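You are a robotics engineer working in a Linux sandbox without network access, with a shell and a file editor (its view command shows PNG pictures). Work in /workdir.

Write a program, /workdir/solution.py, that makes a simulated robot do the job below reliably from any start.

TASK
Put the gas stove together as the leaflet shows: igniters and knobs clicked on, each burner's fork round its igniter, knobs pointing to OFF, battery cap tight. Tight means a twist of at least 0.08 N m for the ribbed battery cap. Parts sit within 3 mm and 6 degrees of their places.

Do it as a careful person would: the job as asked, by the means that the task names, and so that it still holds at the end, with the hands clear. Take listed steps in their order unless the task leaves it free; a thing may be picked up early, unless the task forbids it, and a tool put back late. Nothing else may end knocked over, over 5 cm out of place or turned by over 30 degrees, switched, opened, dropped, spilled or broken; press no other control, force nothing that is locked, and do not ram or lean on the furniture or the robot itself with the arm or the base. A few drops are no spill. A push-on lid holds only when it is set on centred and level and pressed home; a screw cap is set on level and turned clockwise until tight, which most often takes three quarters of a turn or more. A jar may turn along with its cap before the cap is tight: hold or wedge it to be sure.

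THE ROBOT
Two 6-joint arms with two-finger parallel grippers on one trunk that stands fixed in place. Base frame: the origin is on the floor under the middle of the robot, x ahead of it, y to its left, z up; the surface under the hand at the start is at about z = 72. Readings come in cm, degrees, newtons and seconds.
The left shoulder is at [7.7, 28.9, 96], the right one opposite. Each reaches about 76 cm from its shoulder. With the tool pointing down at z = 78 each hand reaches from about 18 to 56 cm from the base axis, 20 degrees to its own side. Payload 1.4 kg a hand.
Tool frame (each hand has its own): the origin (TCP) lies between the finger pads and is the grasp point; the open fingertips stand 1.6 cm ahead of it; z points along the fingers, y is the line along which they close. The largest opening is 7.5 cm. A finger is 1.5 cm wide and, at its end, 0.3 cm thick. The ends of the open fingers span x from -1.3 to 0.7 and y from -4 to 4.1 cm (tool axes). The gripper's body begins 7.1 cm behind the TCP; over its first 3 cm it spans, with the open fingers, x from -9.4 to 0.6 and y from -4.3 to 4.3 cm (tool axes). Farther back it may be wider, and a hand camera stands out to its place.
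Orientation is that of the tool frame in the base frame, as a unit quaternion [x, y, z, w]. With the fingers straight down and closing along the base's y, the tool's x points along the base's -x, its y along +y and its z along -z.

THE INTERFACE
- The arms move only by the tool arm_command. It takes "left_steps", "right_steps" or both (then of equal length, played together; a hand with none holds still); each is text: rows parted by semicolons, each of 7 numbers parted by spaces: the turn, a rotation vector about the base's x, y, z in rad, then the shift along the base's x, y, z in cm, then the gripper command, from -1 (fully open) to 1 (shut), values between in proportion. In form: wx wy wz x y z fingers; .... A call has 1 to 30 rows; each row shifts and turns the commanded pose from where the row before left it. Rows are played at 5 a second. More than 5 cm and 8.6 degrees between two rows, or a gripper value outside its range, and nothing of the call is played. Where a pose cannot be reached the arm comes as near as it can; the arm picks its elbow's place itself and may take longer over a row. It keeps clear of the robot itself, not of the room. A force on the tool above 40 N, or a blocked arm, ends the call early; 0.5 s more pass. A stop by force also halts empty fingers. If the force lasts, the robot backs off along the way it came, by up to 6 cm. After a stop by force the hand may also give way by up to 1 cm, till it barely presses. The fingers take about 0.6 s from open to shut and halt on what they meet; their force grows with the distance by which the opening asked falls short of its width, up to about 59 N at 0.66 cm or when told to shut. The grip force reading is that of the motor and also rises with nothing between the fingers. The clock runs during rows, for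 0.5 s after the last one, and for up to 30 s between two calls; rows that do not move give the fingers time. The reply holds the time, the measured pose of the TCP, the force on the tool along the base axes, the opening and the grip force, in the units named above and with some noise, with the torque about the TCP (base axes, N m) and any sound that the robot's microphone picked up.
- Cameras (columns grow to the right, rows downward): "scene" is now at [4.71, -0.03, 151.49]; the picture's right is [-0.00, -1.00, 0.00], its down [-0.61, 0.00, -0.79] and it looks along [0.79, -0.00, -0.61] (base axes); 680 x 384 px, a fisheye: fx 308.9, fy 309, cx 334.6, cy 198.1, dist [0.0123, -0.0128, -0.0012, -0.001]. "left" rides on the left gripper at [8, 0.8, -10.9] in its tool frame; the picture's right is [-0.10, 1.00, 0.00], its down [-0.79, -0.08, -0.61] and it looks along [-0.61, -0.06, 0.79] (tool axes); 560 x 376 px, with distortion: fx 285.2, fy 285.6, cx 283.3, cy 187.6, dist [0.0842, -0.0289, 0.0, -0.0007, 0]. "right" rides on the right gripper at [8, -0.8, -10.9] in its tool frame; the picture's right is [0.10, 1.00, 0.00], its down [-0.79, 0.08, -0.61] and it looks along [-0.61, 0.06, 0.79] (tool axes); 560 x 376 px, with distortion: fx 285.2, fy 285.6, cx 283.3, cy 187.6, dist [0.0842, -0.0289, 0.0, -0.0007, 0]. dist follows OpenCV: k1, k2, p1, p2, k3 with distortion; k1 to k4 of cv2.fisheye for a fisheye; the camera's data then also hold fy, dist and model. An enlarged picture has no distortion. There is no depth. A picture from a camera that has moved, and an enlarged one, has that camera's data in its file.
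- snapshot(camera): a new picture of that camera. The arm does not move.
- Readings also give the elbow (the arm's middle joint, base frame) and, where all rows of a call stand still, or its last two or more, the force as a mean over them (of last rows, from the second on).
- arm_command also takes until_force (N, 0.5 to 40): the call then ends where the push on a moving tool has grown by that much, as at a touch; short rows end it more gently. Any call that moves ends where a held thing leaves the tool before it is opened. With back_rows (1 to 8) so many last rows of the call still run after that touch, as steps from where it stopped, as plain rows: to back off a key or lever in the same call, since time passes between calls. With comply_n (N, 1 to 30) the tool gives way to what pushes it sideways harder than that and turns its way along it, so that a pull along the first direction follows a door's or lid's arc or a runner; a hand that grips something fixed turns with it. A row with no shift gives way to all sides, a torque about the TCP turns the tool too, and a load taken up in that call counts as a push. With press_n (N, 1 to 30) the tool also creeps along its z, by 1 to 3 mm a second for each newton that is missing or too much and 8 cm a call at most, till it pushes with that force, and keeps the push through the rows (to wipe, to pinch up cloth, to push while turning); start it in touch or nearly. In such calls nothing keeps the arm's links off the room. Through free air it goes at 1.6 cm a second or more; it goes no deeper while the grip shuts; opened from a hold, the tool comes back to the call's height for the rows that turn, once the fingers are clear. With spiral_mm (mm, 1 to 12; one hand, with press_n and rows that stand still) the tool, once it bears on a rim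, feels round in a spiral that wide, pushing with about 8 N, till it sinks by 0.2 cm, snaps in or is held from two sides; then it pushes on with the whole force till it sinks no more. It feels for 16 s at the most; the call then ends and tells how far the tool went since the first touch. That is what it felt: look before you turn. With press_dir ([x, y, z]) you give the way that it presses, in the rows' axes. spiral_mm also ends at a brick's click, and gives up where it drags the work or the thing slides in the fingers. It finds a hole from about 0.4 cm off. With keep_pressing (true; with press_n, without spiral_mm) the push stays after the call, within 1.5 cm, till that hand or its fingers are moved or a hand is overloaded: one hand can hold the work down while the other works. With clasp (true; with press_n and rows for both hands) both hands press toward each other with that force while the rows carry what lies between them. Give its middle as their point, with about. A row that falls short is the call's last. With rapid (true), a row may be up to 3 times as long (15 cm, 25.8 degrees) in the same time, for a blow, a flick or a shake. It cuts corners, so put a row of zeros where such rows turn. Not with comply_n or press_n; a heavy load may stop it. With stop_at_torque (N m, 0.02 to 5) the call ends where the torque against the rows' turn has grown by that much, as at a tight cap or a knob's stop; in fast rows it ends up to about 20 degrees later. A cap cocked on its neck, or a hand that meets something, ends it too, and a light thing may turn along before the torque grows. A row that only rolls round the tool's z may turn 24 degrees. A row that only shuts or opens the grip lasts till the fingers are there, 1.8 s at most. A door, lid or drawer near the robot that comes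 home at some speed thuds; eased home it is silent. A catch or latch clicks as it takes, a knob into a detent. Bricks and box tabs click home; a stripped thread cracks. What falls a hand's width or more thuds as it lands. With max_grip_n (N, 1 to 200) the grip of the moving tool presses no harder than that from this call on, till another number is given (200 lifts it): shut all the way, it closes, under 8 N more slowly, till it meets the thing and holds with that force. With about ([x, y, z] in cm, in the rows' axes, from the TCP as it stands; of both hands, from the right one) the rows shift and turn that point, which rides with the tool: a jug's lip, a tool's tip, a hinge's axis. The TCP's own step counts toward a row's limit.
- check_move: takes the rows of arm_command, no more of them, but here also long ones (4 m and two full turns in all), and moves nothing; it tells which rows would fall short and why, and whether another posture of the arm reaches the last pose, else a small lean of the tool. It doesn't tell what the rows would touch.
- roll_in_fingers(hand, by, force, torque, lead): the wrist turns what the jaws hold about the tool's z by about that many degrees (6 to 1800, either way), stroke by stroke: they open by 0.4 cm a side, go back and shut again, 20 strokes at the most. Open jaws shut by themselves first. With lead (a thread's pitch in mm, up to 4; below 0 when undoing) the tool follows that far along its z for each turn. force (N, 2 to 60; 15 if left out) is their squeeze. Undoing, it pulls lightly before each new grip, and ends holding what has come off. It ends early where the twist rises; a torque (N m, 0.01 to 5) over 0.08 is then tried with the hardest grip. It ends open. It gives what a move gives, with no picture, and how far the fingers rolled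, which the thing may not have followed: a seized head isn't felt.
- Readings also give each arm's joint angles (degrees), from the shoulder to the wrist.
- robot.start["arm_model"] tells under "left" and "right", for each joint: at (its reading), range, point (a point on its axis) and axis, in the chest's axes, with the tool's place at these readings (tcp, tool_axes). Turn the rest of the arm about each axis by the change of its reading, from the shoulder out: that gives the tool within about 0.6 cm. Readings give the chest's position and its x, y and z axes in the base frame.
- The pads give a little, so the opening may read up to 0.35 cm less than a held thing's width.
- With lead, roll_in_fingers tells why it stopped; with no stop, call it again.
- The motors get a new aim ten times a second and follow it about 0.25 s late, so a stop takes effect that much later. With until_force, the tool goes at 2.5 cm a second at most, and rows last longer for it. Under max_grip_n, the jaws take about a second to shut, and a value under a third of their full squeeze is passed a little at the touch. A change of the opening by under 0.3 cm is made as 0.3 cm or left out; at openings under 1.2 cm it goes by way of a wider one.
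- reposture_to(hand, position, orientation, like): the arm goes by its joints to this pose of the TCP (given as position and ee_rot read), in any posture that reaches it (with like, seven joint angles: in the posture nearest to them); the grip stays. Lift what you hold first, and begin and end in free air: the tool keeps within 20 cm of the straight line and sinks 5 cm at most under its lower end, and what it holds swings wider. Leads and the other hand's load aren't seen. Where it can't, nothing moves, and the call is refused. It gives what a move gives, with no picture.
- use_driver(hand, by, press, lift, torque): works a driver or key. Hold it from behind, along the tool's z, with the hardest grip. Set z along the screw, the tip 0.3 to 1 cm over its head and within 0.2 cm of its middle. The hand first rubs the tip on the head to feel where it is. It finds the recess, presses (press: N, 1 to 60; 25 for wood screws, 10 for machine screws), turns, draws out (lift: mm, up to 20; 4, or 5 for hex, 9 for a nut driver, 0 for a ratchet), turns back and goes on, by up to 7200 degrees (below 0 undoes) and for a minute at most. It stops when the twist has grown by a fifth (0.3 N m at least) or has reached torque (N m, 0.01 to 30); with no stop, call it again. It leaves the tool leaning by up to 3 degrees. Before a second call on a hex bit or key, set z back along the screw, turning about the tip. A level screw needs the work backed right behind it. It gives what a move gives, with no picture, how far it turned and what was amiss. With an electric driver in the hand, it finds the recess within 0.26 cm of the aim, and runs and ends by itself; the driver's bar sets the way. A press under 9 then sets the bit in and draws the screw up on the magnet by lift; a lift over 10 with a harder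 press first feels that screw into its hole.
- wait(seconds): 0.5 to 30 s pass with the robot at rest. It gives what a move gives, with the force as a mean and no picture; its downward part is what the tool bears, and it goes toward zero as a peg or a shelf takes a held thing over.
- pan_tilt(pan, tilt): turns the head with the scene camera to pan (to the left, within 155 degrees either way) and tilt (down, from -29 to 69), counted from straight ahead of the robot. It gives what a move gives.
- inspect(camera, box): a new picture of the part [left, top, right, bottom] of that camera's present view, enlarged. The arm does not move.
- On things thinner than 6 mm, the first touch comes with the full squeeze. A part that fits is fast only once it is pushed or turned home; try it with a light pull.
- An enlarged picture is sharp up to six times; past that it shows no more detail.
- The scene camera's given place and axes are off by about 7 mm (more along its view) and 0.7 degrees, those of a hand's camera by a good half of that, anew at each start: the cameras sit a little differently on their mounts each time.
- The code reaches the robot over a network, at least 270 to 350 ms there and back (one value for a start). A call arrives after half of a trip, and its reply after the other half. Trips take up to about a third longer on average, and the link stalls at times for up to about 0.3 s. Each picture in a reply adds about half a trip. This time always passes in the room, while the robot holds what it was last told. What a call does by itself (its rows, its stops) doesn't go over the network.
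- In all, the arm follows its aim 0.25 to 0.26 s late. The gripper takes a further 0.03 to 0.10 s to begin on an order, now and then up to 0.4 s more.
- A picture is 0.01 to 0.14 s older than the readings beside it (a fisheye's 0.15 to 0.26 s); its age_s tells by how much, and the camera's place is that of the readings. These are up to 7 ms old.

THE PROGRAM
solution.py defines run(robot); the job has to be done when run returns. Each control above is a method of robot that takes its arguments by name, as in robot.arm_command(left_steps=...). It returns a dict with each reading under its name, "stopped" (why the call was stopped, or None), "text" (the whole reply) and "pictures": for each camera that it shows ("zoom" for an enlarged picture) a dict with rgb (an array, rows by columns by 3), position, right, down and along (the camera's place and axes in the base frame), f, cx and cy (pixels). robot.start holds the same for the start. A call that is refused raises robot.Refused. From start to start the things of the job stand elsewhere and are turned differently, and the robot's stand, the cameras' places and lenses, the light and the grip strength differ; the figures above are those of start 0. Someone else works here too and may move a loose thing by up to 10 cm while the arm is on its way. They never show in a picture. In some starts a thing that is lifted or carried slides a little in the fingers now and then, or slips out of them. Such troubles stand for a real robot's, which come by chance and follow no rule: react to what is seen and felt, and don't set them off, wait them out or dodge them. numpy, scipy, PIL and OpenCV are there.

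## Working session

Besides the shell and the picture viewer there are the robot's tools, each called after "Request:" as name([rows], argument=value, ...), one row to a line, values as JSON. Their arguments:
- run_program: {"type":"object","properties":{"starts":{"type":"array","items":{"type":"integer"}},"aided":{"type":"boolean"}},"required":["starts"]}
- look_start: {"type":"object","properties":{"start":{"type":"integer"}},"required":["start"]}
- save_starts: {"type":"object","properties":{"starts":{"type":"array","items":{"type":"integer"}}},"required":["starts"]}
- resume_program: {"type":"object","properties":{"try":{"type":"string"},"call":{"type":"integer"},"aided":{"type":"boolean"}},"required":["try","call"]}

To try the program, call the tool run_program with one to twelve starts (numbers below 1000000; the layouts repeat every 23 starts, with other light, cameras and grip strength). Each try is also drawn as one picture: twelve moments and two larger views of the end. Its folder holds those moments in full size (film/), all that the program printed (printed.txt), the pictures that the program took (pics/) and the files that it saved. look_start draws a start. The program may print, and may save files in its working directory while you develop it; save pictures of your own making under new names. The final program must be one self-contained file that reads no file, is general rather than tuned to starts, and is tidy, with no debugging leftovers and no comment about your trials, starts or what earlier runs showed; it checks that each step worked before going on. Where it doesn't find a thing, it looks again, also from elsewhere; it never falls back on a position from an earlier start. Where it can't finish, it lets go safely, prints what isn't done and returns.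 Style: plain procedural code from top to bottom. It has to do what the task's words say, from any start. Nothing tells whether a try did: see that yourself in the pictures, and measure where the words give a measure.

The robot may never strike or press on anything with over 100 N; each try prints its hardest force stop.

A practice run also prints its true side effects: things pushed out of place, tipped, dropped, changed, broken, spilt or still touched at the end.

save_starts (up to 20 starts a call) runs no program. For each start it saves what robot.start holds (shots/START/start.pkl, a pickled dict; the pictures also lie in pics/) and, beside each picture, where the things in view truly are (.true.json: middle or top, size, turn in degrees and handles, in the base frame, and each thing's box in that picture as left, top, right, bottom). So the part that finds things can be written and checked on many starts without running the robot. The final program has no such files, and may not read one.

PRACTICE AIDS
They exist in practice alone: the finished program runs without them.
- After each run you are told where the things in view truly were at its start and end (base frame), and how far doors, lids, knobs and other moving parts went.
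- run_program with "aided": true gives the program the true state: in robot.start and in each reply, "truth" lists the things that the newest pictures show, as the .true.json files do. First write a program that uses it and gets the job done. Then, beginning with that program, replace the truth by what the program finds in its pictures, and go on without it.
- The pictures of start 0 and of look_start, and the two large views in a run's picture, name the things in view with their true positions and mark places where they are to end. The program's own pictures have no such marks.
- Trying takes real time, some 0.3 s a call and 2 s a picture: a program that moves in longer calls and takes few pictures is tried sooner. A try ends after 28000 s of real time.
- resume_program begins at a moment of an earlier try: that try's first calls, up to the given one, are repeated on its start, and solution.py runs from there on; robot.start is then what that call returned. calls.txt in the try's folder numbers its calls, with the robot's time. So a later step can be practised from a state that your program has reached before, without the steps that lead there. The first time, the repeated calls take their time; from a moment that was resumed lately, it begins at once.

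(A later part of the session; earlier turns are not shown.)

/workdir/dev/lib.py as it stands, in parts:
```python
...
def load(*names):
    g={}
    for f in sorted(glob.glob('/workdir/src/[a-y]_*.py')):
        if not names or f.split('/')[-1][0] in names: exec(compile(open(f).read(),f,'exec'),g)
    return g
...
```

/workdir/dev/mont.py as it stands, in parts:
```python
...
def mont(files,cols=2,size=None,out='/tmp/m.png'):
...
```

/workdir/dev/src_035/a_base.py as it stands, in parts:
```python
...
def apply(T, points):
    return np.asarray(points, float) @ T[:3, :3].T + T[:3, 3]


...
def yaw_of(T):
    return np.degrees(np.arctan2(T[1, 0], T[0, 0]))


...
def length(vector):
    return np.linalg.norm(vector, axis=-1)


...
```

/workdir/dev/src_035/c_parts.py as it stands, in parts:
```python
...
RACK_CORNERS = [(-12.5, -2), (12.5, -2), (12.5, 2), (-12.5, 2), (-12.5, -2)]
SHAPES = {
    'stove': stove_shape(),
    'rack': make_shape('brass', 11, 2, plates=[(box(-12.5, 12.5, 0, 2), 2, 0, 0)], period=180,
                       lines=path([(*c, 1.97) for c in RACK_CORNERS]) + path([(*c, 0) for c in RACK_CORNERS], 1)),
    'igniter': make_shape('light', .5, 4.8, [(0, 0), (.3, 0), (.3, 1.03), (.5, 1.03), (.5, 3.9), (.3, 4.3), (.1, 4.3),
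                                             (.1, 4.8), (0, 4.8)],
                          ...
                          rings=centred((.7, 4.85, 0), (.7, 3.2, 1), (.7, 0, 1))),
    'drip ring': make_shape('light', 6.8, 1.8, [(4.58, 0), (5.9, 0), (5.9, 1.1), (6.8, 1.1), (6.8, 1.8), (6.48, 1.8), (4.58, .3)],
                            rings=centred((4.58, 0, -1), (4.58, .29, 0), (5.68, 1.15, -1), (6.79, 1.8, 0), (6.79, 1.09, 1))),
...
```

```bash
cd /workdir; cat dev/build.py dev/ed.py dev/harness.py dev/dry.py dev/far.py dev/log.sh dev/show.py; ls src dev/*.py | head -80
```

```text
"""build.py [--final] [--from RUN CALL] [--level N] [--tail file] [NAME=value ...]"""
import sys,glob,base64,os,re
a=sys.argv[1:];os.chdir('/workdir')
parts=[open(f).read().rstrip('\n')+'\n\n\n' for f in sorted(glob.glob('src/[a-z]_*.py'))]
text=''.join(parts).rstrip('\n')+'\n'
if '--final' in a:
    text=''.join(l for l in text.splitlines(True) if not l.rstrip().endswith('# dev'))
else:
    res=None
    if '--from' in a:
        i=a.index('--from');d=glob.glob('runs/%03d_*'%int(a[i+1])+(a[i+3] if len(a)>i+3 and a[i+3].startswith('start') else ''))[0];res=base64.b64encode(open(d+'/state%04d.pkl'%int(a[i+2]),'rb').read())
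    lv=int(a[a.index('--level')+1]) if '--level' in a else 1
    import pickle
    if not os.path.exists('dev/keys.txt'):
        K={}
        for s in range(20):
            d=pickle.load(open(f'shots/{s}/start.pkl','rb'));K[round(d['left_position'][1]+d['right_position'][0],2)]=s
        open('dev/keys.txt','w').write(repr(K))
    text+='\nKEYS='+open('dev/keys.txt').read()
    text+='\n\nLEVEL=%d\nRESUME=%r\nUNTIL=99\n'%(lv,res)+''.join(x+'\n' for x in a if re.match(r'^[A-Z_]+=',x))+open('dev/harness.py').read()
    if '--tail' in a: text+='\n'+open('dev/'+a[a.index('--tail')+1]).read()
import dis,builtins,types
def codes(c):
    yield c
    for k in c.co_consts:
        if isinstance(k,types.CodeType): yield from codes(k)
C=compile(text,'solution.py','exec');defined={i.argval for i in dis.get_instructions(C) if i.opname in('STORE_NAME','STORE_GLOBAL')}|set(dir(builtins))
used={i.argval for c in codes(C) for i in dis.get_instructions(c) if i.opname in('LOAD_GLOBAL','LOAD_NAME')}-{'__name__'}
assert not used-defined,used-defined
if '--final' in a: print('unused',defined-used-set(dir(builtins)))
open('solution.py','w').write(text);print('built',len(text.splitlines()),'lines')
def sub(name,old,new,count=1):
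    import glob
    f=glob.glob('/workdir/src/%s_*.py'%name)[0] if len(name)==1 else name;s=open(f).read()
    assert old in s,('NOT FOUND',name,old[:60]);open(f,'w').write(s.replace(old,new,count))
def between(name,a,b,new):
    import glob
    f=glob.glob('/workdir/src/%s_*.py'%name)[0] if len(name)==1 else name;s=open(f).read()
    i=s.index(a);j=s.index(b,i+1) if b else len(s);open(f,'w').write(s[:i]+new+s[j:])
import pickle, base64, time, sys
DEV = dict(n=0, log=[], level=LEVEL, t0=time.time(), shots=0)
def note(*items, level=1):
    text = ' '.join(np.array2string(np.round(a, 2), separator=',', max_line_width=999, suppress_small=True).replace(' ', '') if isinstance(a, np.ndarray)
                    else '%.2f' % a if isinstance(a, (float, np.floating)) else str(a) for a in items)
    with open('notes.txt', 'a') as f: f.write('%d|%d %s\n' % (level, DEV['n'], text))
    if level <= DEV['level']: print(DEV['n'], text)
def keep(tag, picture, items):
    DEV['shots'] += 1
    with open('k%04d_%d.pkl' % (DEV['n'], DEV['shots']), 'wb') as f:
        pickle.dump(dict({k: v for k, v in picture.items() if k not in ('rgb', 'edges', 'colours', 'hidden')}, tag=tag, items=items, n=picture.get('n', DEV['n']),
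                         hidden=cv2.imencode('.png', picture['hidden'])[1], image=cv2.imencode('.png', picture['raw'])[1]), f)
class Proxy:
    def __init__(self, robot): self.robot, self.start = robot, robot.start
    Refused = property(lambda self: self.robot.Refused)
    def __getattr__(self, name):
        def call(**k):
            r = getattr(self.robot, name)(**k); DEV['n'] += 1; DEV['last'] = r
            with open('calls.pkl', 'ab') as f: pickle.dump((DEV['n'], name, k, {a: b for a, b in r.items() if a != 'pictures'}), f)
            if r.get('truth'): DEV['truth'] = r['truth']
            for line in r['text'].split('\n'):
                if any(w in line.lower() for w in ('sound', 'click', 'thud', 'crack', 'hear')): note('HEARD', line[:150])
            return r
        return call
def checkpoint(job, label):
    state = dict(job, robot=None, arms={n: dict(a, robot=None) for n, a in job['arms'].items()}, n=DEV['n'])
    with open('state%04d.pkl' % DEV['n'], 'wb') as f: pickle.dump(state, f)
    note('== ', label, 't', round(time.time() - DEV['t0']), level=0)
def restore(robot):
    job = pickle.loads(base64.b64decode(RESUME)); job['robot'] = robot; DEV['n'] = job.pop('n')
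    for a in job['arms'].values(): a['robot'] = robot
    job.setdefault('stale', False)
    for a in job['arms'].values(): a.setdefault('views', 6)
    return job
def true_of(T, kind):
    things = DEV.get('truth') or []
    things = things['things'] if isinstance(things, dict) else things
    c = apply(T, UP * SHAPES[kind]['height'] / 2)
    things = [t for t in things if abs(t['size'][2] - SHAPES[kind]['height']) < .3 and abs(min(t['size'][:2]) - 2 * SHAPES[kind]['radius']) < .4]
    if not things: return ''
    t = min(things, key=lambda t: length(np.array(t['centre']) - c))
    return 'TRUE-EST z %.2f tilt %s' % (t['centre'][2] - c[2], t.get('tilt'))
def report(arm, goal, tag, shot=False):
    T = tool_pose(arm) @ arm['held']['in_hand']; x = twist_of(T @ inverse(goal), goal[:3, 3]); R = turn(UP * -heading(arm, goal[:3, 3])); true = ''
    if shot and globals().get('SHOTS') and tag != 'aimed':
        picture = picture_of(arm, arm['held']['kind'], T, 30); keep(tag, picture, [('stove', goal @ inverse(DEV['seat'])), (arm['held']['kind'], tool_pose(arm) @ arm['held']['in_hand'])])
        true = true_of(raised(T, TABLE + DEV['seat'][2, 3] - goal[2, 3]), arm['held']['kind'])
    note('  ', tag, 'off', R @ x[3:], 'turn', R @ x[:3], 'F', arm['force'].round(), 'w', arm['width'], true, level=1)

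def wanted_step(job, kind, side):
    robot, number, only = job['robot'], steps().index((kind, side)), globals().get('ONLY')
    if isinstance(only, dict): only = only.get(KEYS.get(round(robot.start['left_position'][1] + robot.start['right_position'][0], 2)))
    if number < job.get('step', 0) or number > UNTIL or number in globals().get('SKIP', ()) or (only is not None and number not in only): return False
    job['step'] = number; checkpoint(job, f'{number} {kind} {side}')
    return True
if RESUME:
    new_arm = lambda *a: None
    begin = lambda job: None
def reach_of(arm):
    return length(arm['read'][:2, 3] - (6, 30 * arm['side']))
_fit = fit_part
def fit_part(job, kind, side):
    if not _fit(job, kind, side):
        note('== FAILED', kind, side, level=0); stand_down(job)
        if DEV['n'] > 1100: return False
    return True
from lib import *
g=load();exec(open('/workdir/src/z_run.py').read(),g);globals().update({k:v for k,v in g.items() if not k.startswith('__')})
g['note']=lambda *a,level=0:0
L=pickle.load(open('layouts.pkl','rb'))
st=pickle.load(open('/workdir/runs/024_start0/'+sorted(f.split('/')[-1] for f in glob.glob('/workdir/runs/024_start0/state*'))[0],'rb'))
for s in map(int,sys.argv[1].split(',')):
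    S,th=L[s];job=dict(stove=S,things=list(th),seated=[],lost=[],arms={n:dict(a,errors=a["errors"]*0,views=6) for n,a in st['arms'].items()});out=[];t=time.time();job['outline']=outline_of(job)
    for n,(kind,side) in enumerate(steps()):
        seat=seat_of(kind,side);goal=S@seat;txt=f'{n}:'
        for at in range(5):
            try: p=next_move(job,kind,goal,at)
            except Setback: txt+='X';break
            if 'pull' in p:
                x=p['thing'];txt+=f"DRAG{p['arm']['name'][0]}{180-lean_of(p['grasp']):.0f}/{p['cost']:.0f}(sp{backward(p['arm']['side'],x['pose']@p['grasp'])[1]:.1f})>"
                job['things']=[y for y in job['things'] if y is not x]+[dict(kind=x['kind'],pose=frame(p['pull'])@x['pose'])];continue
            arm,G,end,x=p['arm'],p['grasp'],S@p['end'],p['thing'];a,b=backward(arm['side'],x['pose']@G),backward(arm['side'],end@G)
            txt+=('' if x['kind']==kind else x['kind'][:3]+' ')+f"{arm['name'][0]}{180-lean_of(G):.0f}/{p['cost']:.0f}"+(f"(sp{a[1]:.1f})" if a[1]<1.2 else '')
            h=backward(arm['side'],backed(x['kind'],x['pose']@G,SHAPES[x['kind']]['height']-p['part']['tip']+2.2));h2=backward(arm['side'],raised(end@G,p['part']['hover']))
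            for nm,hh in (('H',h),('S',h2)):
                if not feasible(arm,hh[0]) or hh[1]<.5: txt+=f'[{nm}!{hh[0].round()} {hh[1]:.1f}]'
            job['things']=[y for y in job['things'] if y is not x]
            if not p['fetch']: break
            txt+='@%.0f,%.0f,%.0f>'%tuple((inverse(S)@end)[:3,3]);job['things'].append(dict(kind=x['kind'],pose=end))
        job['seated'].append((kind,seat));out.append(txt)
    print(s,round(time.time()-t),'stove %.0f,%.0f'%tuple(S[:2,3]),' '.join(out),flush=True)
from lib import *
g=load();exec(open('/workdir/src/z_run.py').read(),g);globals().update({k:v for k,v in g.items() if not k.startswith('__')})
g['note']=lambda *a,level=0:0
def state(run,n):
    return pickle.load(open(f'/workdir/runs/{run}/state{n:04d}.pkl','rb'))
body=np.array(list(product((-9.4,-6,-2.7,.6),(-4.3,0,4.3),(-7.1,-10))))
wrist=np.array([(-4.4+3*np.cos(a),3*np.sin(a),z) for a in np.arange(8)*np.pi/4 for z in (-11,-14,-17,-19)])
def gaps(arm,T,opening,boxes):
    P=apply(T,np.vstack([finger_points(opening,True),body,wrist]));cam=apply(T,[arm['mount'][:3,3],arm['mount'][:3,3]+(-1,0,-2.5)])
    return min(clearance(boxes,P).min(),clearance(boxes,cam).min()-1.6),min(P[:,2].min()-TABLE,cam[:,2].min()-TABLE-1.2)
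if __name__=='__main__':
  for run,n,kind,name in (('035_start11',95,'knob','left'),('035_start17',399,'knob','left'),('035_start17',457,'battery cap','right')):
    job=state(run,n);arm=job['arms'][name];th=max([t for t in job['things'] if t['kind']==kind],key=lambda t:length(np.abs(t['pose'][:2,3])-(6,30)))
    boxes=obstacles(job,th);place=th['pose'][:3,3];rad=heading(arm,place);print(run,kind,place.round(1),round(yaw_of(th['pose'])),round(rad))
    for mode in ('pinch','hook'):
      for roll in ((0,15,30,45,60) if mode=='pinch' else (45,60,75,90,105)):
        best=(-9,)
        for t,sw,side in product(range(40,80,2),range(-60,61,4),(1,-1)):
            R=tool_rotation(rad+sw,t)@turn(UP*roll*side);d=turn(UP*(rad+sw))[:,0]
            if mode=='pinch':
                tip=place+UP*(1.7 if kind=='knob' else 1.3)+d*(-.5 if kind=='knob' else -.1);T=frame(tip-R@(-.1,0,1.55),R);op=2.6 if kind=='knob' else 4.4
            else:
                if t>62: continue
                tip=place+UP*2.3+d*(SHAPES[kind]['radius']+.3);T=frame(tip-R@(-.1,0,1.55),R);op=0
            q,sp=angles_for(arm,T)
            if sp<best[0] or not (np.abs(q[5])<114): continue
            a,b=gaps(arm,T,op,boxes)
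            if a>.5 and b>.1: best=(sp,t,sw,side,a,b)
        print('  ',mode,roll,np.round(best,1))
#!/bin/bash
# log.sh RUN from to [levels]
awk -F'|' -v a=$2 -v b=$3 -v L=${4:-1} '{split($2,x," "); if (x[1]>=a && x[1]<=b && $1<=L) print substr($2,1,165)}' /workdir/runs/0$1/notes.txt | grep -v "sighting" | sed 's/ (the readings are.*//; s/; the commanded pose.*//; s/\(stove 0[.0-9]* \[[^]]*\]\).*/\1/'
"""show.py RUN[_startS] cols size  n[:mode] ...   mode: c crop round items, r raw, h hidden"""
from lib import *
g=load('a','b','c','d','e')
def rundir(run): return sorted(glob.glob('/workdir/runs/%03d_%s'%(int(run.split('_')[0]),run.split('_')[1] if '_' in run else '*')))[0]
def kept(f):
    p=pickle.load(open(f,'rb'));p['raw']=cv2.imdecode(p['image'],1);p['rgb']=cv2.GaussianBlur(p['raw'].astype('float32'),(0,0),.8);p['hidden']=cv2.imdecode(p['hidden'],0);return p
def draw(p,mode,size):
    items=[(g['SHAPES'][k],T) for k,T in p['items']];q=dict(p,rgb=p['raw'].astype('float32'))
    if 'h' in mode: q['rgb']=np.where(p['hidden'][...,None]>0,q['rgb']*.6+(90,0,0),q['rgb'])
    if 'c' in mode: return overlay(g,q,items[-1:],box=size)
    return overlay(g,q,[] if 'r' in mode else items,k=size/p['size'][0])
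if __name__=='__main__':
    d=rundir(sys.argv[1]);ims=[]
    for a in sys.argv[4:]:
        n,mode=(a+':').split(':')[:2]
        for f in sorted(glob.glob(d+'/k%04d_*.pkl'%int(n))) if n.isdigit() else [f for f in sorted(glob.glob(d+'/k*.pkl')) if n in pickle.load(open(f,'rb'))['tag']]:
            p=kept(f);im=draw(p,mode,int(sys.argv[3]));cv2.putText(im,f.split('/')[-1][1:5]+' '+p['tag'],(4,16),0,.5,(0,255,255),1);ims.append(im)
    mont(ims[:24],int(sys.argv[2]))
dev/ba.py
dev/build.py
dev/calls.py
dev/crop.py
dev/dry.py
dev/e1.py
dev/e10.py
dev/e2.py
dev/e3.py
dev/e4.py
dev/e5.py
dev/e6.py
dev/e7.py
dev/e8.py
dev/e9.py
dev/ed.py
dev/explib.py
dev/far.py
dev/fingfit.py
dev/harness.py
dev/kin.py
dev/kin0.py
dev/lib.py
dev/makers.py
dev/mklay.py
dev/mont.py
dev/r1.py
dev/r2.py
dev/r3.py
dev/r4.py
dev/r5.py
dev/show.py
dev/stove_ba.py
dev/t1.py
dev/t10.py
dev/t11.py
dev/t12.py
dev/t13.py
dev/t14.py
dev/t15.py
dev/t16.py
dev/t17.py
dev/t18.py
dev/t19.py
dev/t2.py
dev/t20.py
dev/t21.py
dev/t22.py
dev/t23.py
dev/t24.py
dev/t25.py
dev/t26.py
dev/t27.py
dev/t28.py
dev/t29.py
dev/t3.py
dev/t30.py
dev/t31.py
dev/t32.py
dev/t33.py
dev/t4.py
dev/t5.py
dev/t6.py
dev/t7.py
dev/t7b.py
dev/t8.py
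dev/t9.py
dev/vis0.py

src:
a_base.py
b_shape.py
c_parts.py
d_vision.py
e_find.py
f_arm.py
g_see.py
h_plan.py
i_handle.py
z_run.py
```

```bash
cd /workdir/dev; cat lib.py mklay.py | head -80; python - <<'E'
from far import *
L=pickle.load(open('layouts.pkl','rb'))
ims=[]
for s in sorted(L):
    S,th=L[s]
    far=[(t['kind'],length(np.abs(t['pose'][:2,3])-(6,30)).round(1)) for t in th if length(np.abs(t['pose'][:2,3])-(6,30))>65]
    print(s,'stove',S[:2,3].round(),round(yaw_of(S)),far)
E
```

```text
import glob,pickle,json,sys,time
def load(*names):
    g={}
    for f in sorted(glob.glob('/workdir/src/[a-y]_*.py')):
        if not names or f.split('/')[-1][0] in names: exec(compile(open(f).read(),f,'exec'),g)
    return g
import cv2,numpy as np
from mont import mont
_L={}
def rlog(run):
    if run not in _L:
        d=glob.glob(f'/workdir/runs/{run:03d}_*' if isinstance(run,int) else f'/workdir/runs/{run}')[0];_L[run]=(d,pickle.load(open(d+'/log.pkl','rb')))
    return _L[run]
def rawpic(run,n):
    d,L=rlog(run);c=dict(L[n-1][3]['cam']);c['rgb']=cv2.imread(f'{d}/c{n:03d}.png')[...,::-1].copy();c['state']=L[n-1][3]['state'];c['which']=L[n-1][2]['camera'];return c
def overlay(g,pic,items,k=2,box=None,gam=.75):
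    im=(255*(np.clip(pic['rgb'][...,::-1],0,255)/255.)**gam).astype('uint8').copy();allp=[]
    for it in items:
        P=g['visible_edges'](pic,it[0],it[1],it[2] if len(it)>2 else ())[0];u=g['project'](pic,P);allp.append(u[g['in_view'](pic,u)])
    u=np.vstack(allp) if allp else np.zeros((0,2));x0=y0=0
    if box and len(u):
        c=(u.min(0)+u.max(0))/2;s=int((u.max(0)-u.min(0)).max()*.6+8);x0,y0=int(c[0])-s,int(c[1])-s
        im=cv2.copyMakeBorder(im,900,900,900,900,0)[y0+900:y0+900+2*s,x0+900:x0+900+2*s];k=box/(2*s)
    im=cv2.resize(im,None,fx=k,fy=k,interpolation=cv2.INTER_CUBIC)
    for a in u: cv2.circle(im,tuple(((a-(x0,y0)+.5)*k-.5).round().astype(int).tolist()),1,(255,0,255),-1)
    return im
def dimfit(g,maker,par,free,views,prior={},reaches=(5,4,3,2.5,2.5),sig=.15):
    """views: [pic,T,doubt,others]; joint fit of dims and poses"""
    ap,tw,pr,inv=g['apply'],g['twist'],g['project'],g['inverse'];par0=dict(par);T0=[v[1] for v in views];nf=len(free);x=np.zeros(nf+6*len(views));x[:nf]=[par[k] for k in free]
    ob=g['blocked'];orr=g['raster']
    def alled(sh,eye):
        g['blocked']=lambda s,p,e,sense=1:np.zeros(len(p),bool);r=g['edges'](sh,eye);g['blocked']=ob;return r
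    for reach in reaches:
        pp={**par,**dict(zip(free,x))};sh=maker(**pp);g['raster']=lambda p:None;shs=[maker(**{**pp,f:pp[f]+1e-6}) for f in free];g['raster']=orr;Js=[];rs=[]
        for k,(pic,_,doubt,oth) in enumerate(views):
            piv=ap(T0[k],[0,0,sh['height']/2]);xs=x[nf+6*k:nf+6*k+6];T=tw(xs,piv)@T0[k];eye=ap(inv(T),pic['pose'][:3,3]);P,D=alled(sh,eye)
            V=ap(inv(T),g['visible_edges'](pic,sh,T,oth)[0]);vis=(np.abs(P[:,None]-V[None]).sum(2).min(1)<1e-6)
            uv,nv=g['normals'](pic,ap(T,P),D@T[:3,:3].T);z=np.clip(pic['focus'][0]/600,1,1.6);off,ok=g['find_edges'](pic,uv,nv,reach*z);ok&=vis
            J=np.zeros((ok.sum(),len(x)))
            for j,s in enumerate(shs):
                P2=alled(s,eye)[0]
                if len(P2)==len(P): J[:,j]=((pr(pic,ap(T,P2))-uv)*nv).sum(1)[ok]/1e-6
            for j in range(6): J[:,nf+6*k+j]=((pr(pic,ap(tw(xs+1e-4*np.eye(6)[j],piv)@T0[k],P))-uv)*nv).sum(1)[ok]/1e-4
            Js.append(J/z);rs.append(-off[ok]/z)
        J=np.vstack(Js);r0=np.concatenate(rs);dx=np.zeros(len(x));W=np.zeros((len(x),len(x)));m=np.zeros(len(x))
        for j,f in enumerate(free): m[j],s=prior.get(f,(par0[f],sig));W[j,j]=1/s**2
        for k,v in enumerate(views): W[nf+6*k:nf+6*k+6,nf+6*k:nf+6*k+6]=np.linalg.inv(v[2])
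        for it in range(5):
            r=r0+J@dx;w=1/(1+(r/(reach*.25))**2);A=J.T@(J*w[:,None])+W;dx-=np.linalg.solve(A,J.T@(w*r)+W@(x+dx-m))
        x+=dx
    par.update({f:float(v) for f,v in zip(free,x)});sd=np.sqrt(np.diag(np.linalg.inv(A)));sh=maker(**par)
    for k,v in enumerate(views): v[1]=tw(x[nf+6*k:nf+6*k+6],ap(T0[k],[0,0,sh['height']/2]))@T0[k]
    print('  rms',[round(float(np.median(np.abs(a))*1.48),2) if len(a) else None for a in rs][:14],' '.join('%s=%.3f(%.0f)'%(f,par[f],sd[j]*1000) for j,f in enumerate(free)))
    return x[nf:].reshape(-1,6)
from lib import *
import makers
g=load('a','b','c','d','e');globals().update({k:v for k,v in g.items() if not k.startswith('__')})
g['note']=lambda *a,level=0:0
out={}
for s in (0,1,2,3,4,5,6,7,8,10):
    ps,S,L=makers.survey_pics(s);w=read_picture(rawpic(f'011_start{s}',4));m,T=find_stove(w);T2,q,_=fit_pose(ps[1],SHAPES['stove'],T,spread(.8,.8,3,1.2,1.2,1))
    S=upright([*T2[:2,3],72],yaw_of(T2));E=S@inverse(T2)
    for p in ps:p['pose']=E@p['pose']
    th=find_things(ps,ON_TABLE,table_grid(S[:3,3],70,.45))
    for rack in [t['pose'] for t in th if t['kind']=='rack']: th+=[dict(kind=k,pose=rack@frame((x,0,z))) for k,x,z in IN_RACK]
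    out[s]=(S,th);pickle.dump(out,open('layouts.pkl','wb'))
0 stove [61.  6.] -85 [('battery cap', np.float64(72.0))]
1 stove [63.  4.] -91 [('knob', np.float64(69.7))]
2 stove [57. 21.] -85 [('pan support', np.float64(68.2)), ('battery cap', np.float64(72.3))]
3 stove [56.  4.] -92 [('battery cap', np.float64(71.5)), ('knob', np.float64(66.4))]
4 stove [62.  7.] -92 [('battery cap', np.float64(70.8)), ('knob', np.float64(65.5))]
5 stove [61.  4.] -90 [('battery cap', np.float64(70.3)), ('knob', np.float64(68.9))]
6 stove [61.  5.] -95 [('battery cap', np.float64(71.3))]
7 stove [58.  3.] -92 [('pan support', np.float64(65.3)), ('battery cap', np.float64(68.4))]
8 stove [57.  8.] -85 [('battery cap', np.float64(71.4)), ('knob', np.float64(65.6))]
9 stove [61.  7.] -83 [('knob', np.float64(65.6)), ('battery cap', np.float64(70.5))]
10 stove [42. 39.] -94 [('pan support', np.float64(69.6))]
11 stove [60.  4.] -83 [('battery cap', np.float64(68.5)), ('knob', np.float64(67.0)), ('knob', np.float64(74.1))]
12 stove [63.  7.] -97 [('battery cap', np.float64(71.3)), ('knob', np.float64(67.6)), ('knob', np.float64(70.6))]
13 stove [63.  7.] -91 [('knob', np.float64(66.5)), ('knob', np.float64(69.6))]
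14 stove [61.  6.] -99 [('battery cap', np.float64(69.3))]
15 stove [58.  7.] -90 [('pan support', np.float64(65.6)), ('battery cap', np.float64(70.6))]
16 stove [61.  5.] -102 [('pan support', np.float64(66.1)), ('knob', np.float64(70.3)), ('knob', np.float64(71.1))]
17 stove [57.  9.] -86 [('battery cap', np.float64(72.2)), ('knob', np.float64(72.6))]
```

```bash
cd /workdir/dev; cat > plan_view.py <<'E'
from far import *
def view(job,k=4.2,extra=(),label=''):
    im=np.full((int(72*k),int(130*k),3),255,'uint8');px=lambda p:np.round(np.c_[(72-p[:,1])*k,(92-p[:,0])*k]).astype(np.int32)
    S=job['stove'];cv2.polylines(im,[px(apply(S,[(-20.4,-13,0),(20.4,-13,0),(20.4,13,0),(-20.4,13,0)]))],True,(0,0,0),1)
    cv2.polylines(im,[px(apply(S,[(20.4,6.5,0),(23.6,6.5,0)]))],True,(0,0,0),3)
    for t in job['things']:
        kd=t['kind'];c={'knob':(0,0,255),'battery cap':(255,0,0),'drip ring':(0,160,0)}.get(kd,(120,120,120))
        if kd=='rack': cv2.polylines(im,[px(apply(t['pose'],[(*c_,0) for c_ in RACK_CORNERS]))],True,c,1)
        else: cv2.circle(im,tuple(px(t['pose'][None,:3,3])[0].tolist()),int(SHAPES[kd]['radius']*k),c,-1 if kd in('knob','battery cap') else 1)
    for s in (30,-30): cv2.circle(im,tuple(px(np.array([[6,s,0]]))[0].tolist()),int(66*k),(200,200,0),1)
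    for P,c in extra:
        for p in px(P): cv2.circle(im,tuple(p.tolist()),1,c,-1)
    cv2.putText(im,label,(4,16),0,.6,(0,0,0),2);return im
if __name__=='__main__':
    L=pickle.load(open('layouts.pkl','rb'))
    mont([view(dict(stove=L[s][0],things=L[s][1]),3.6,label=str(s)) for s in map(int,sys.argv[1].split(','))],3)
E
python plan_view.py 0,2,3,4,6,8,11,12,13,15,16,17; cat mont.py
```

```text
import sys,cv2,numpy as np,glob
def mont(files,cols=2,size=None,out='/tmp/m.png'):
    ims=[cv2.imread(f) if isinstance(f,str) else f for f in files]
    if size: ims=[cv2.resize(i,(size,int(size*i.shape[0]/i.shape[1])),interpolation=cv2.INTER_AREA) for i in ims]
    H=max(i.shape[0] for i in ims);W=max(i.shape[1] for i in ims)
    M=np.zeros((H*((len(ims)+cols-1)//cols),W*cols,3),np.uint8)
    for k,i in enumerate(ims):
        y,x=k//cols*H,k%cols*W;M[y:y+i.shape[0],x:x+i.shape[1]]=i
        if isinstance(files[k],str): cv2.putText(M,files[k].split('/')[-1][:-4],(x+4,y+16),0,.5,(0,255,255),1)
    cv2.imwrite(out,M)
if __name__=='__main__':
    run,cols,size=sys.argv[1],int(sys.argv[2]),int(sys.argv[3])
    d=glob.glob(f'/workdir/runs/{int(run):03d}_*')[0]
    mont([f'{d}/c{int(n):03d}.png' for n in sys.argv[4:]],cols,size)
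```

View /tmp/m.png

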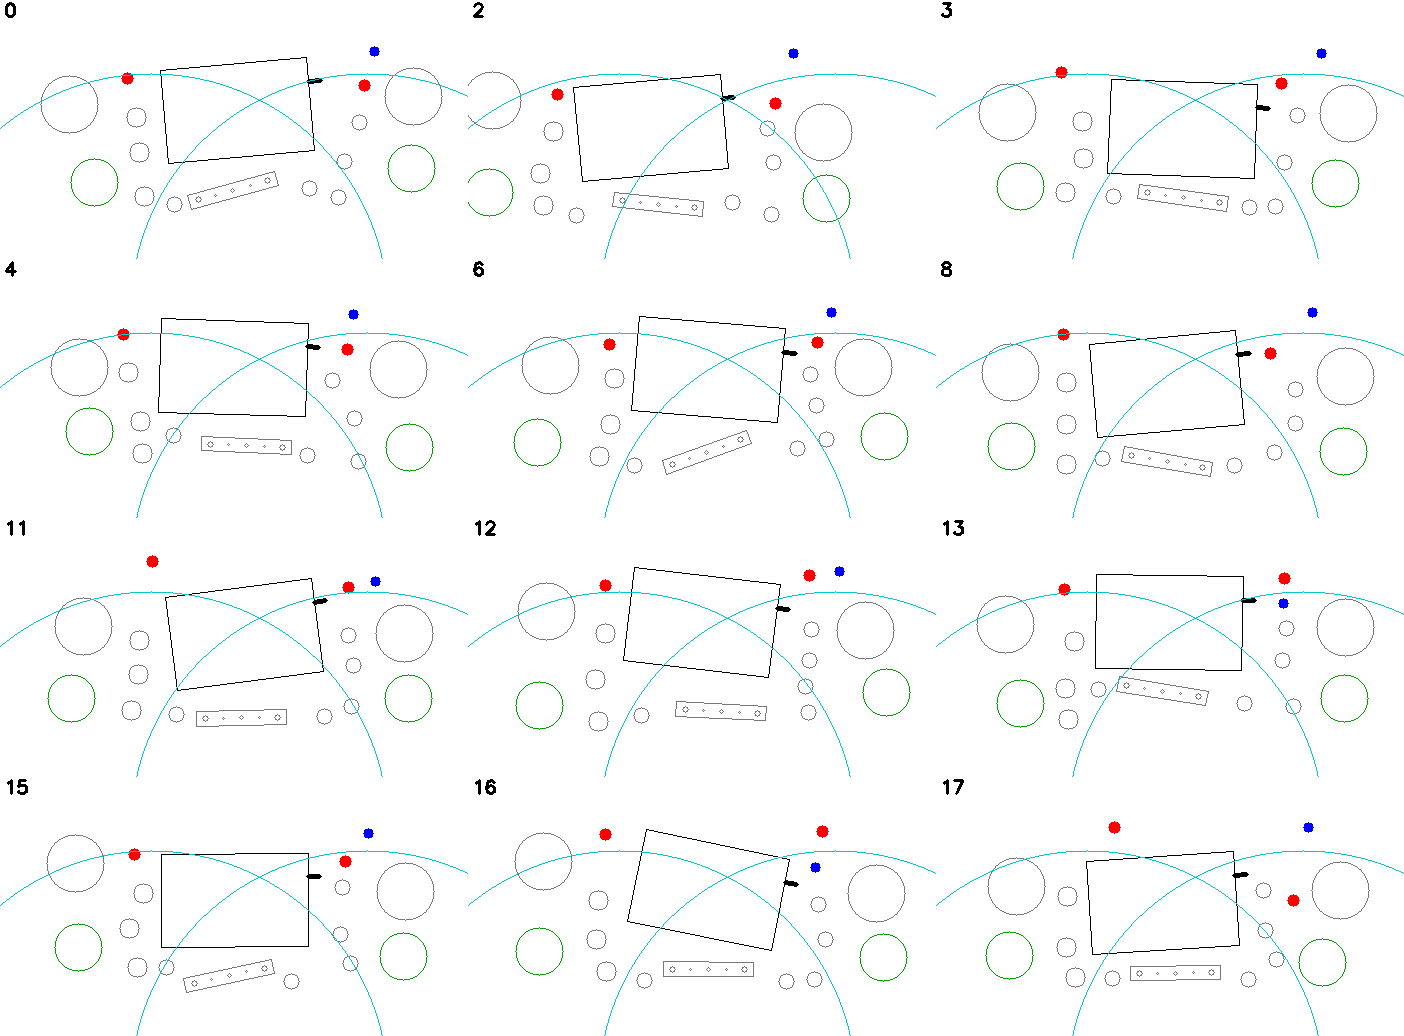

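```bash
cd /workdir; for d in runs/02[2-9]_* runs/03*; do grep -n -i "STOP.*\(slip\|left the\|leaves\|lost\|gone\)" $d/notes.txt 2>/dev/null | cut -c1-120 | while read l; do n=$(echo $l | cut -d: -f1); echo "$d $(head -$n $d/notes.txt | grep '==' | tail -1 | cut -c1-50) :: $l"; done; done; cd dev; python show.py 34_start9 3 440 122:r 128:r 129:r 143:r 144:r 145:r
```

```text
runs/022_start7 0|95 ==  5 drip ring 1 t 402 :: 167:1|108 STOP stopped in row 24 (right hand): the held thing left the tool; the commanded pose is now the measured one
runs/022_start7 0|95 ==  5 drip ring 1 t 402 :: 168:0|108 SETBACK stopped in row 24 (right hand): the held thing left the tool; the commanded pose is now the measured o
runs/024_start1 0|119 ==  17 battery cap 0 t 451 :: 271:1|231 STOP stopped in row 10 (right hand): the held thing left the tool; the commanded pose is now the measured one
runs/024_start1 0|119 ==  17 battery cap 0 t 451 :: 272:0|231 SETBACK stopped in row 10 (right hand): the held thing left the tool; the commanded pose is now the measured o
runs/024_start3 0|186 ==  fetched t 661 :: 335:1|298 STOP stopped in row 14 (left hand): the held thing left the tool; the commanded pose is now the measured one
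runs/024_start3 0|186 ==  fetched t 661 :: 336:0|298 SETBACK stopped in row 14 (left hand): the held thing left the tool; the commanded pose is now the measured on
runs/027_start2 0|328 ==  7 small burner head 1 t 1033 :: 444:1|338 STOP stopped in row 5 (left hand): the held thing left the tool; the commanded pose is now the measured one
runs/027_start2 0|328 ==  7 small burner head 1 t 1033 :: 445:0|338 SETBACK stopped in row 5 (left hand): the held thing left the tool; the commanded pose is now the measured one
runs/027_start4 0|395 ==  10 large burner cap -1 t 1443 :: 532:1|404 STOP stopped in row 6 (left hand): the held thing left the tool; the commanded pose is now the measured one
runs/027_start4 0|395 ==  10 large burner cap -1 t 1443 :: 533:0|404 SETBACK stopped in row 6 (left hand): the held thing left the tool; the commanded pose is now the measured one
runs/027_start5 0|620 ==  fetched t 1956 :: 902:1|763 STOP stopped in row 13 (right hand): the held thing left the tool; the commanded pose is now the measured one
runs/032_start10 0|352 ==  6 large burner head -1 t 1026 :: 465:1|392 STOP stopped in row 4 (left hand): the held thing left the tool; the commanded pose is now the measured one
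runs/032_start10 0|352 ==  6 large burner head -1 t 1026 :: 466:0|392 SETBACK stopped in row 4 (left hand): the held thing left the tool; the commanded pose is now the measured one
runs/032_start10 0|1089 ==  11 small burner cap 1 t 3118 :: 1559:1|1158 STOP stopped in row 6 (left hand): the held thing left the tool; the commanded pose is now the measured one
runs/032_start10 0|1089 ==  11 small burner cap 1 t 3118 :: 1560:0|1158 SETBACK stopped in row 6 (left hand): the held thing left the tool; the commanded pose is now the measured o
runs/034_start11 0|425 ==  10 large burner cap -1 t 1076 :: 492:1|434 STOP stopped in row 5 (left hand): the held thing left the tool; the commanded pose is now the measured one
runs/034_start11 0|425 ==  10 large burner cap -1 t 1076 :: 493:0|434 SETBACK stopped in row 5 (left hand): the held thing left the tool; the commanded pose is now the measured one
runs/034_start11 0|462 ==  11 small burner cap 1 t 1153 :: 536:1|474 STOP stopped in row 7 (left hand): the held thing left the tool; the commanded pose is now the measured one
runs/034_start11 0|462 ==  11 small burner cap 1 t 1153 :: 537:0|474 SETBACK stopped in row 7 (left hand): the held thing left the tool; the commanded pose is now the measured one
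runs/034_start9 0|110 ==  3 mixer tube 1 t 376 :: 194:1|121 STOP stopped in row 7 (right hand): the held thing left the tool; the commanded pose is now the measured one
runs/034_start9 0|110 ==  3 mixer tube 1 t 376 :: 195:0|121 SETBACK stopped in row 7 (right hand): the held thing left the tool; the commanded pose is now the measured on
runs/034_start9 0|611 ==  17 battery cap 0 t 1860 :: 774:1|620 STOP stopped in row 4 (right hand): the held thing left the tool; the commanded pose is now the measured one
runs/034_start9 0|611 ==  17 battery cap 0 t 1860 :: 775:0|620 SETBACK stopped in row 4 (right hand): the held thing left the tool; the commanded pose is now the measured on
```

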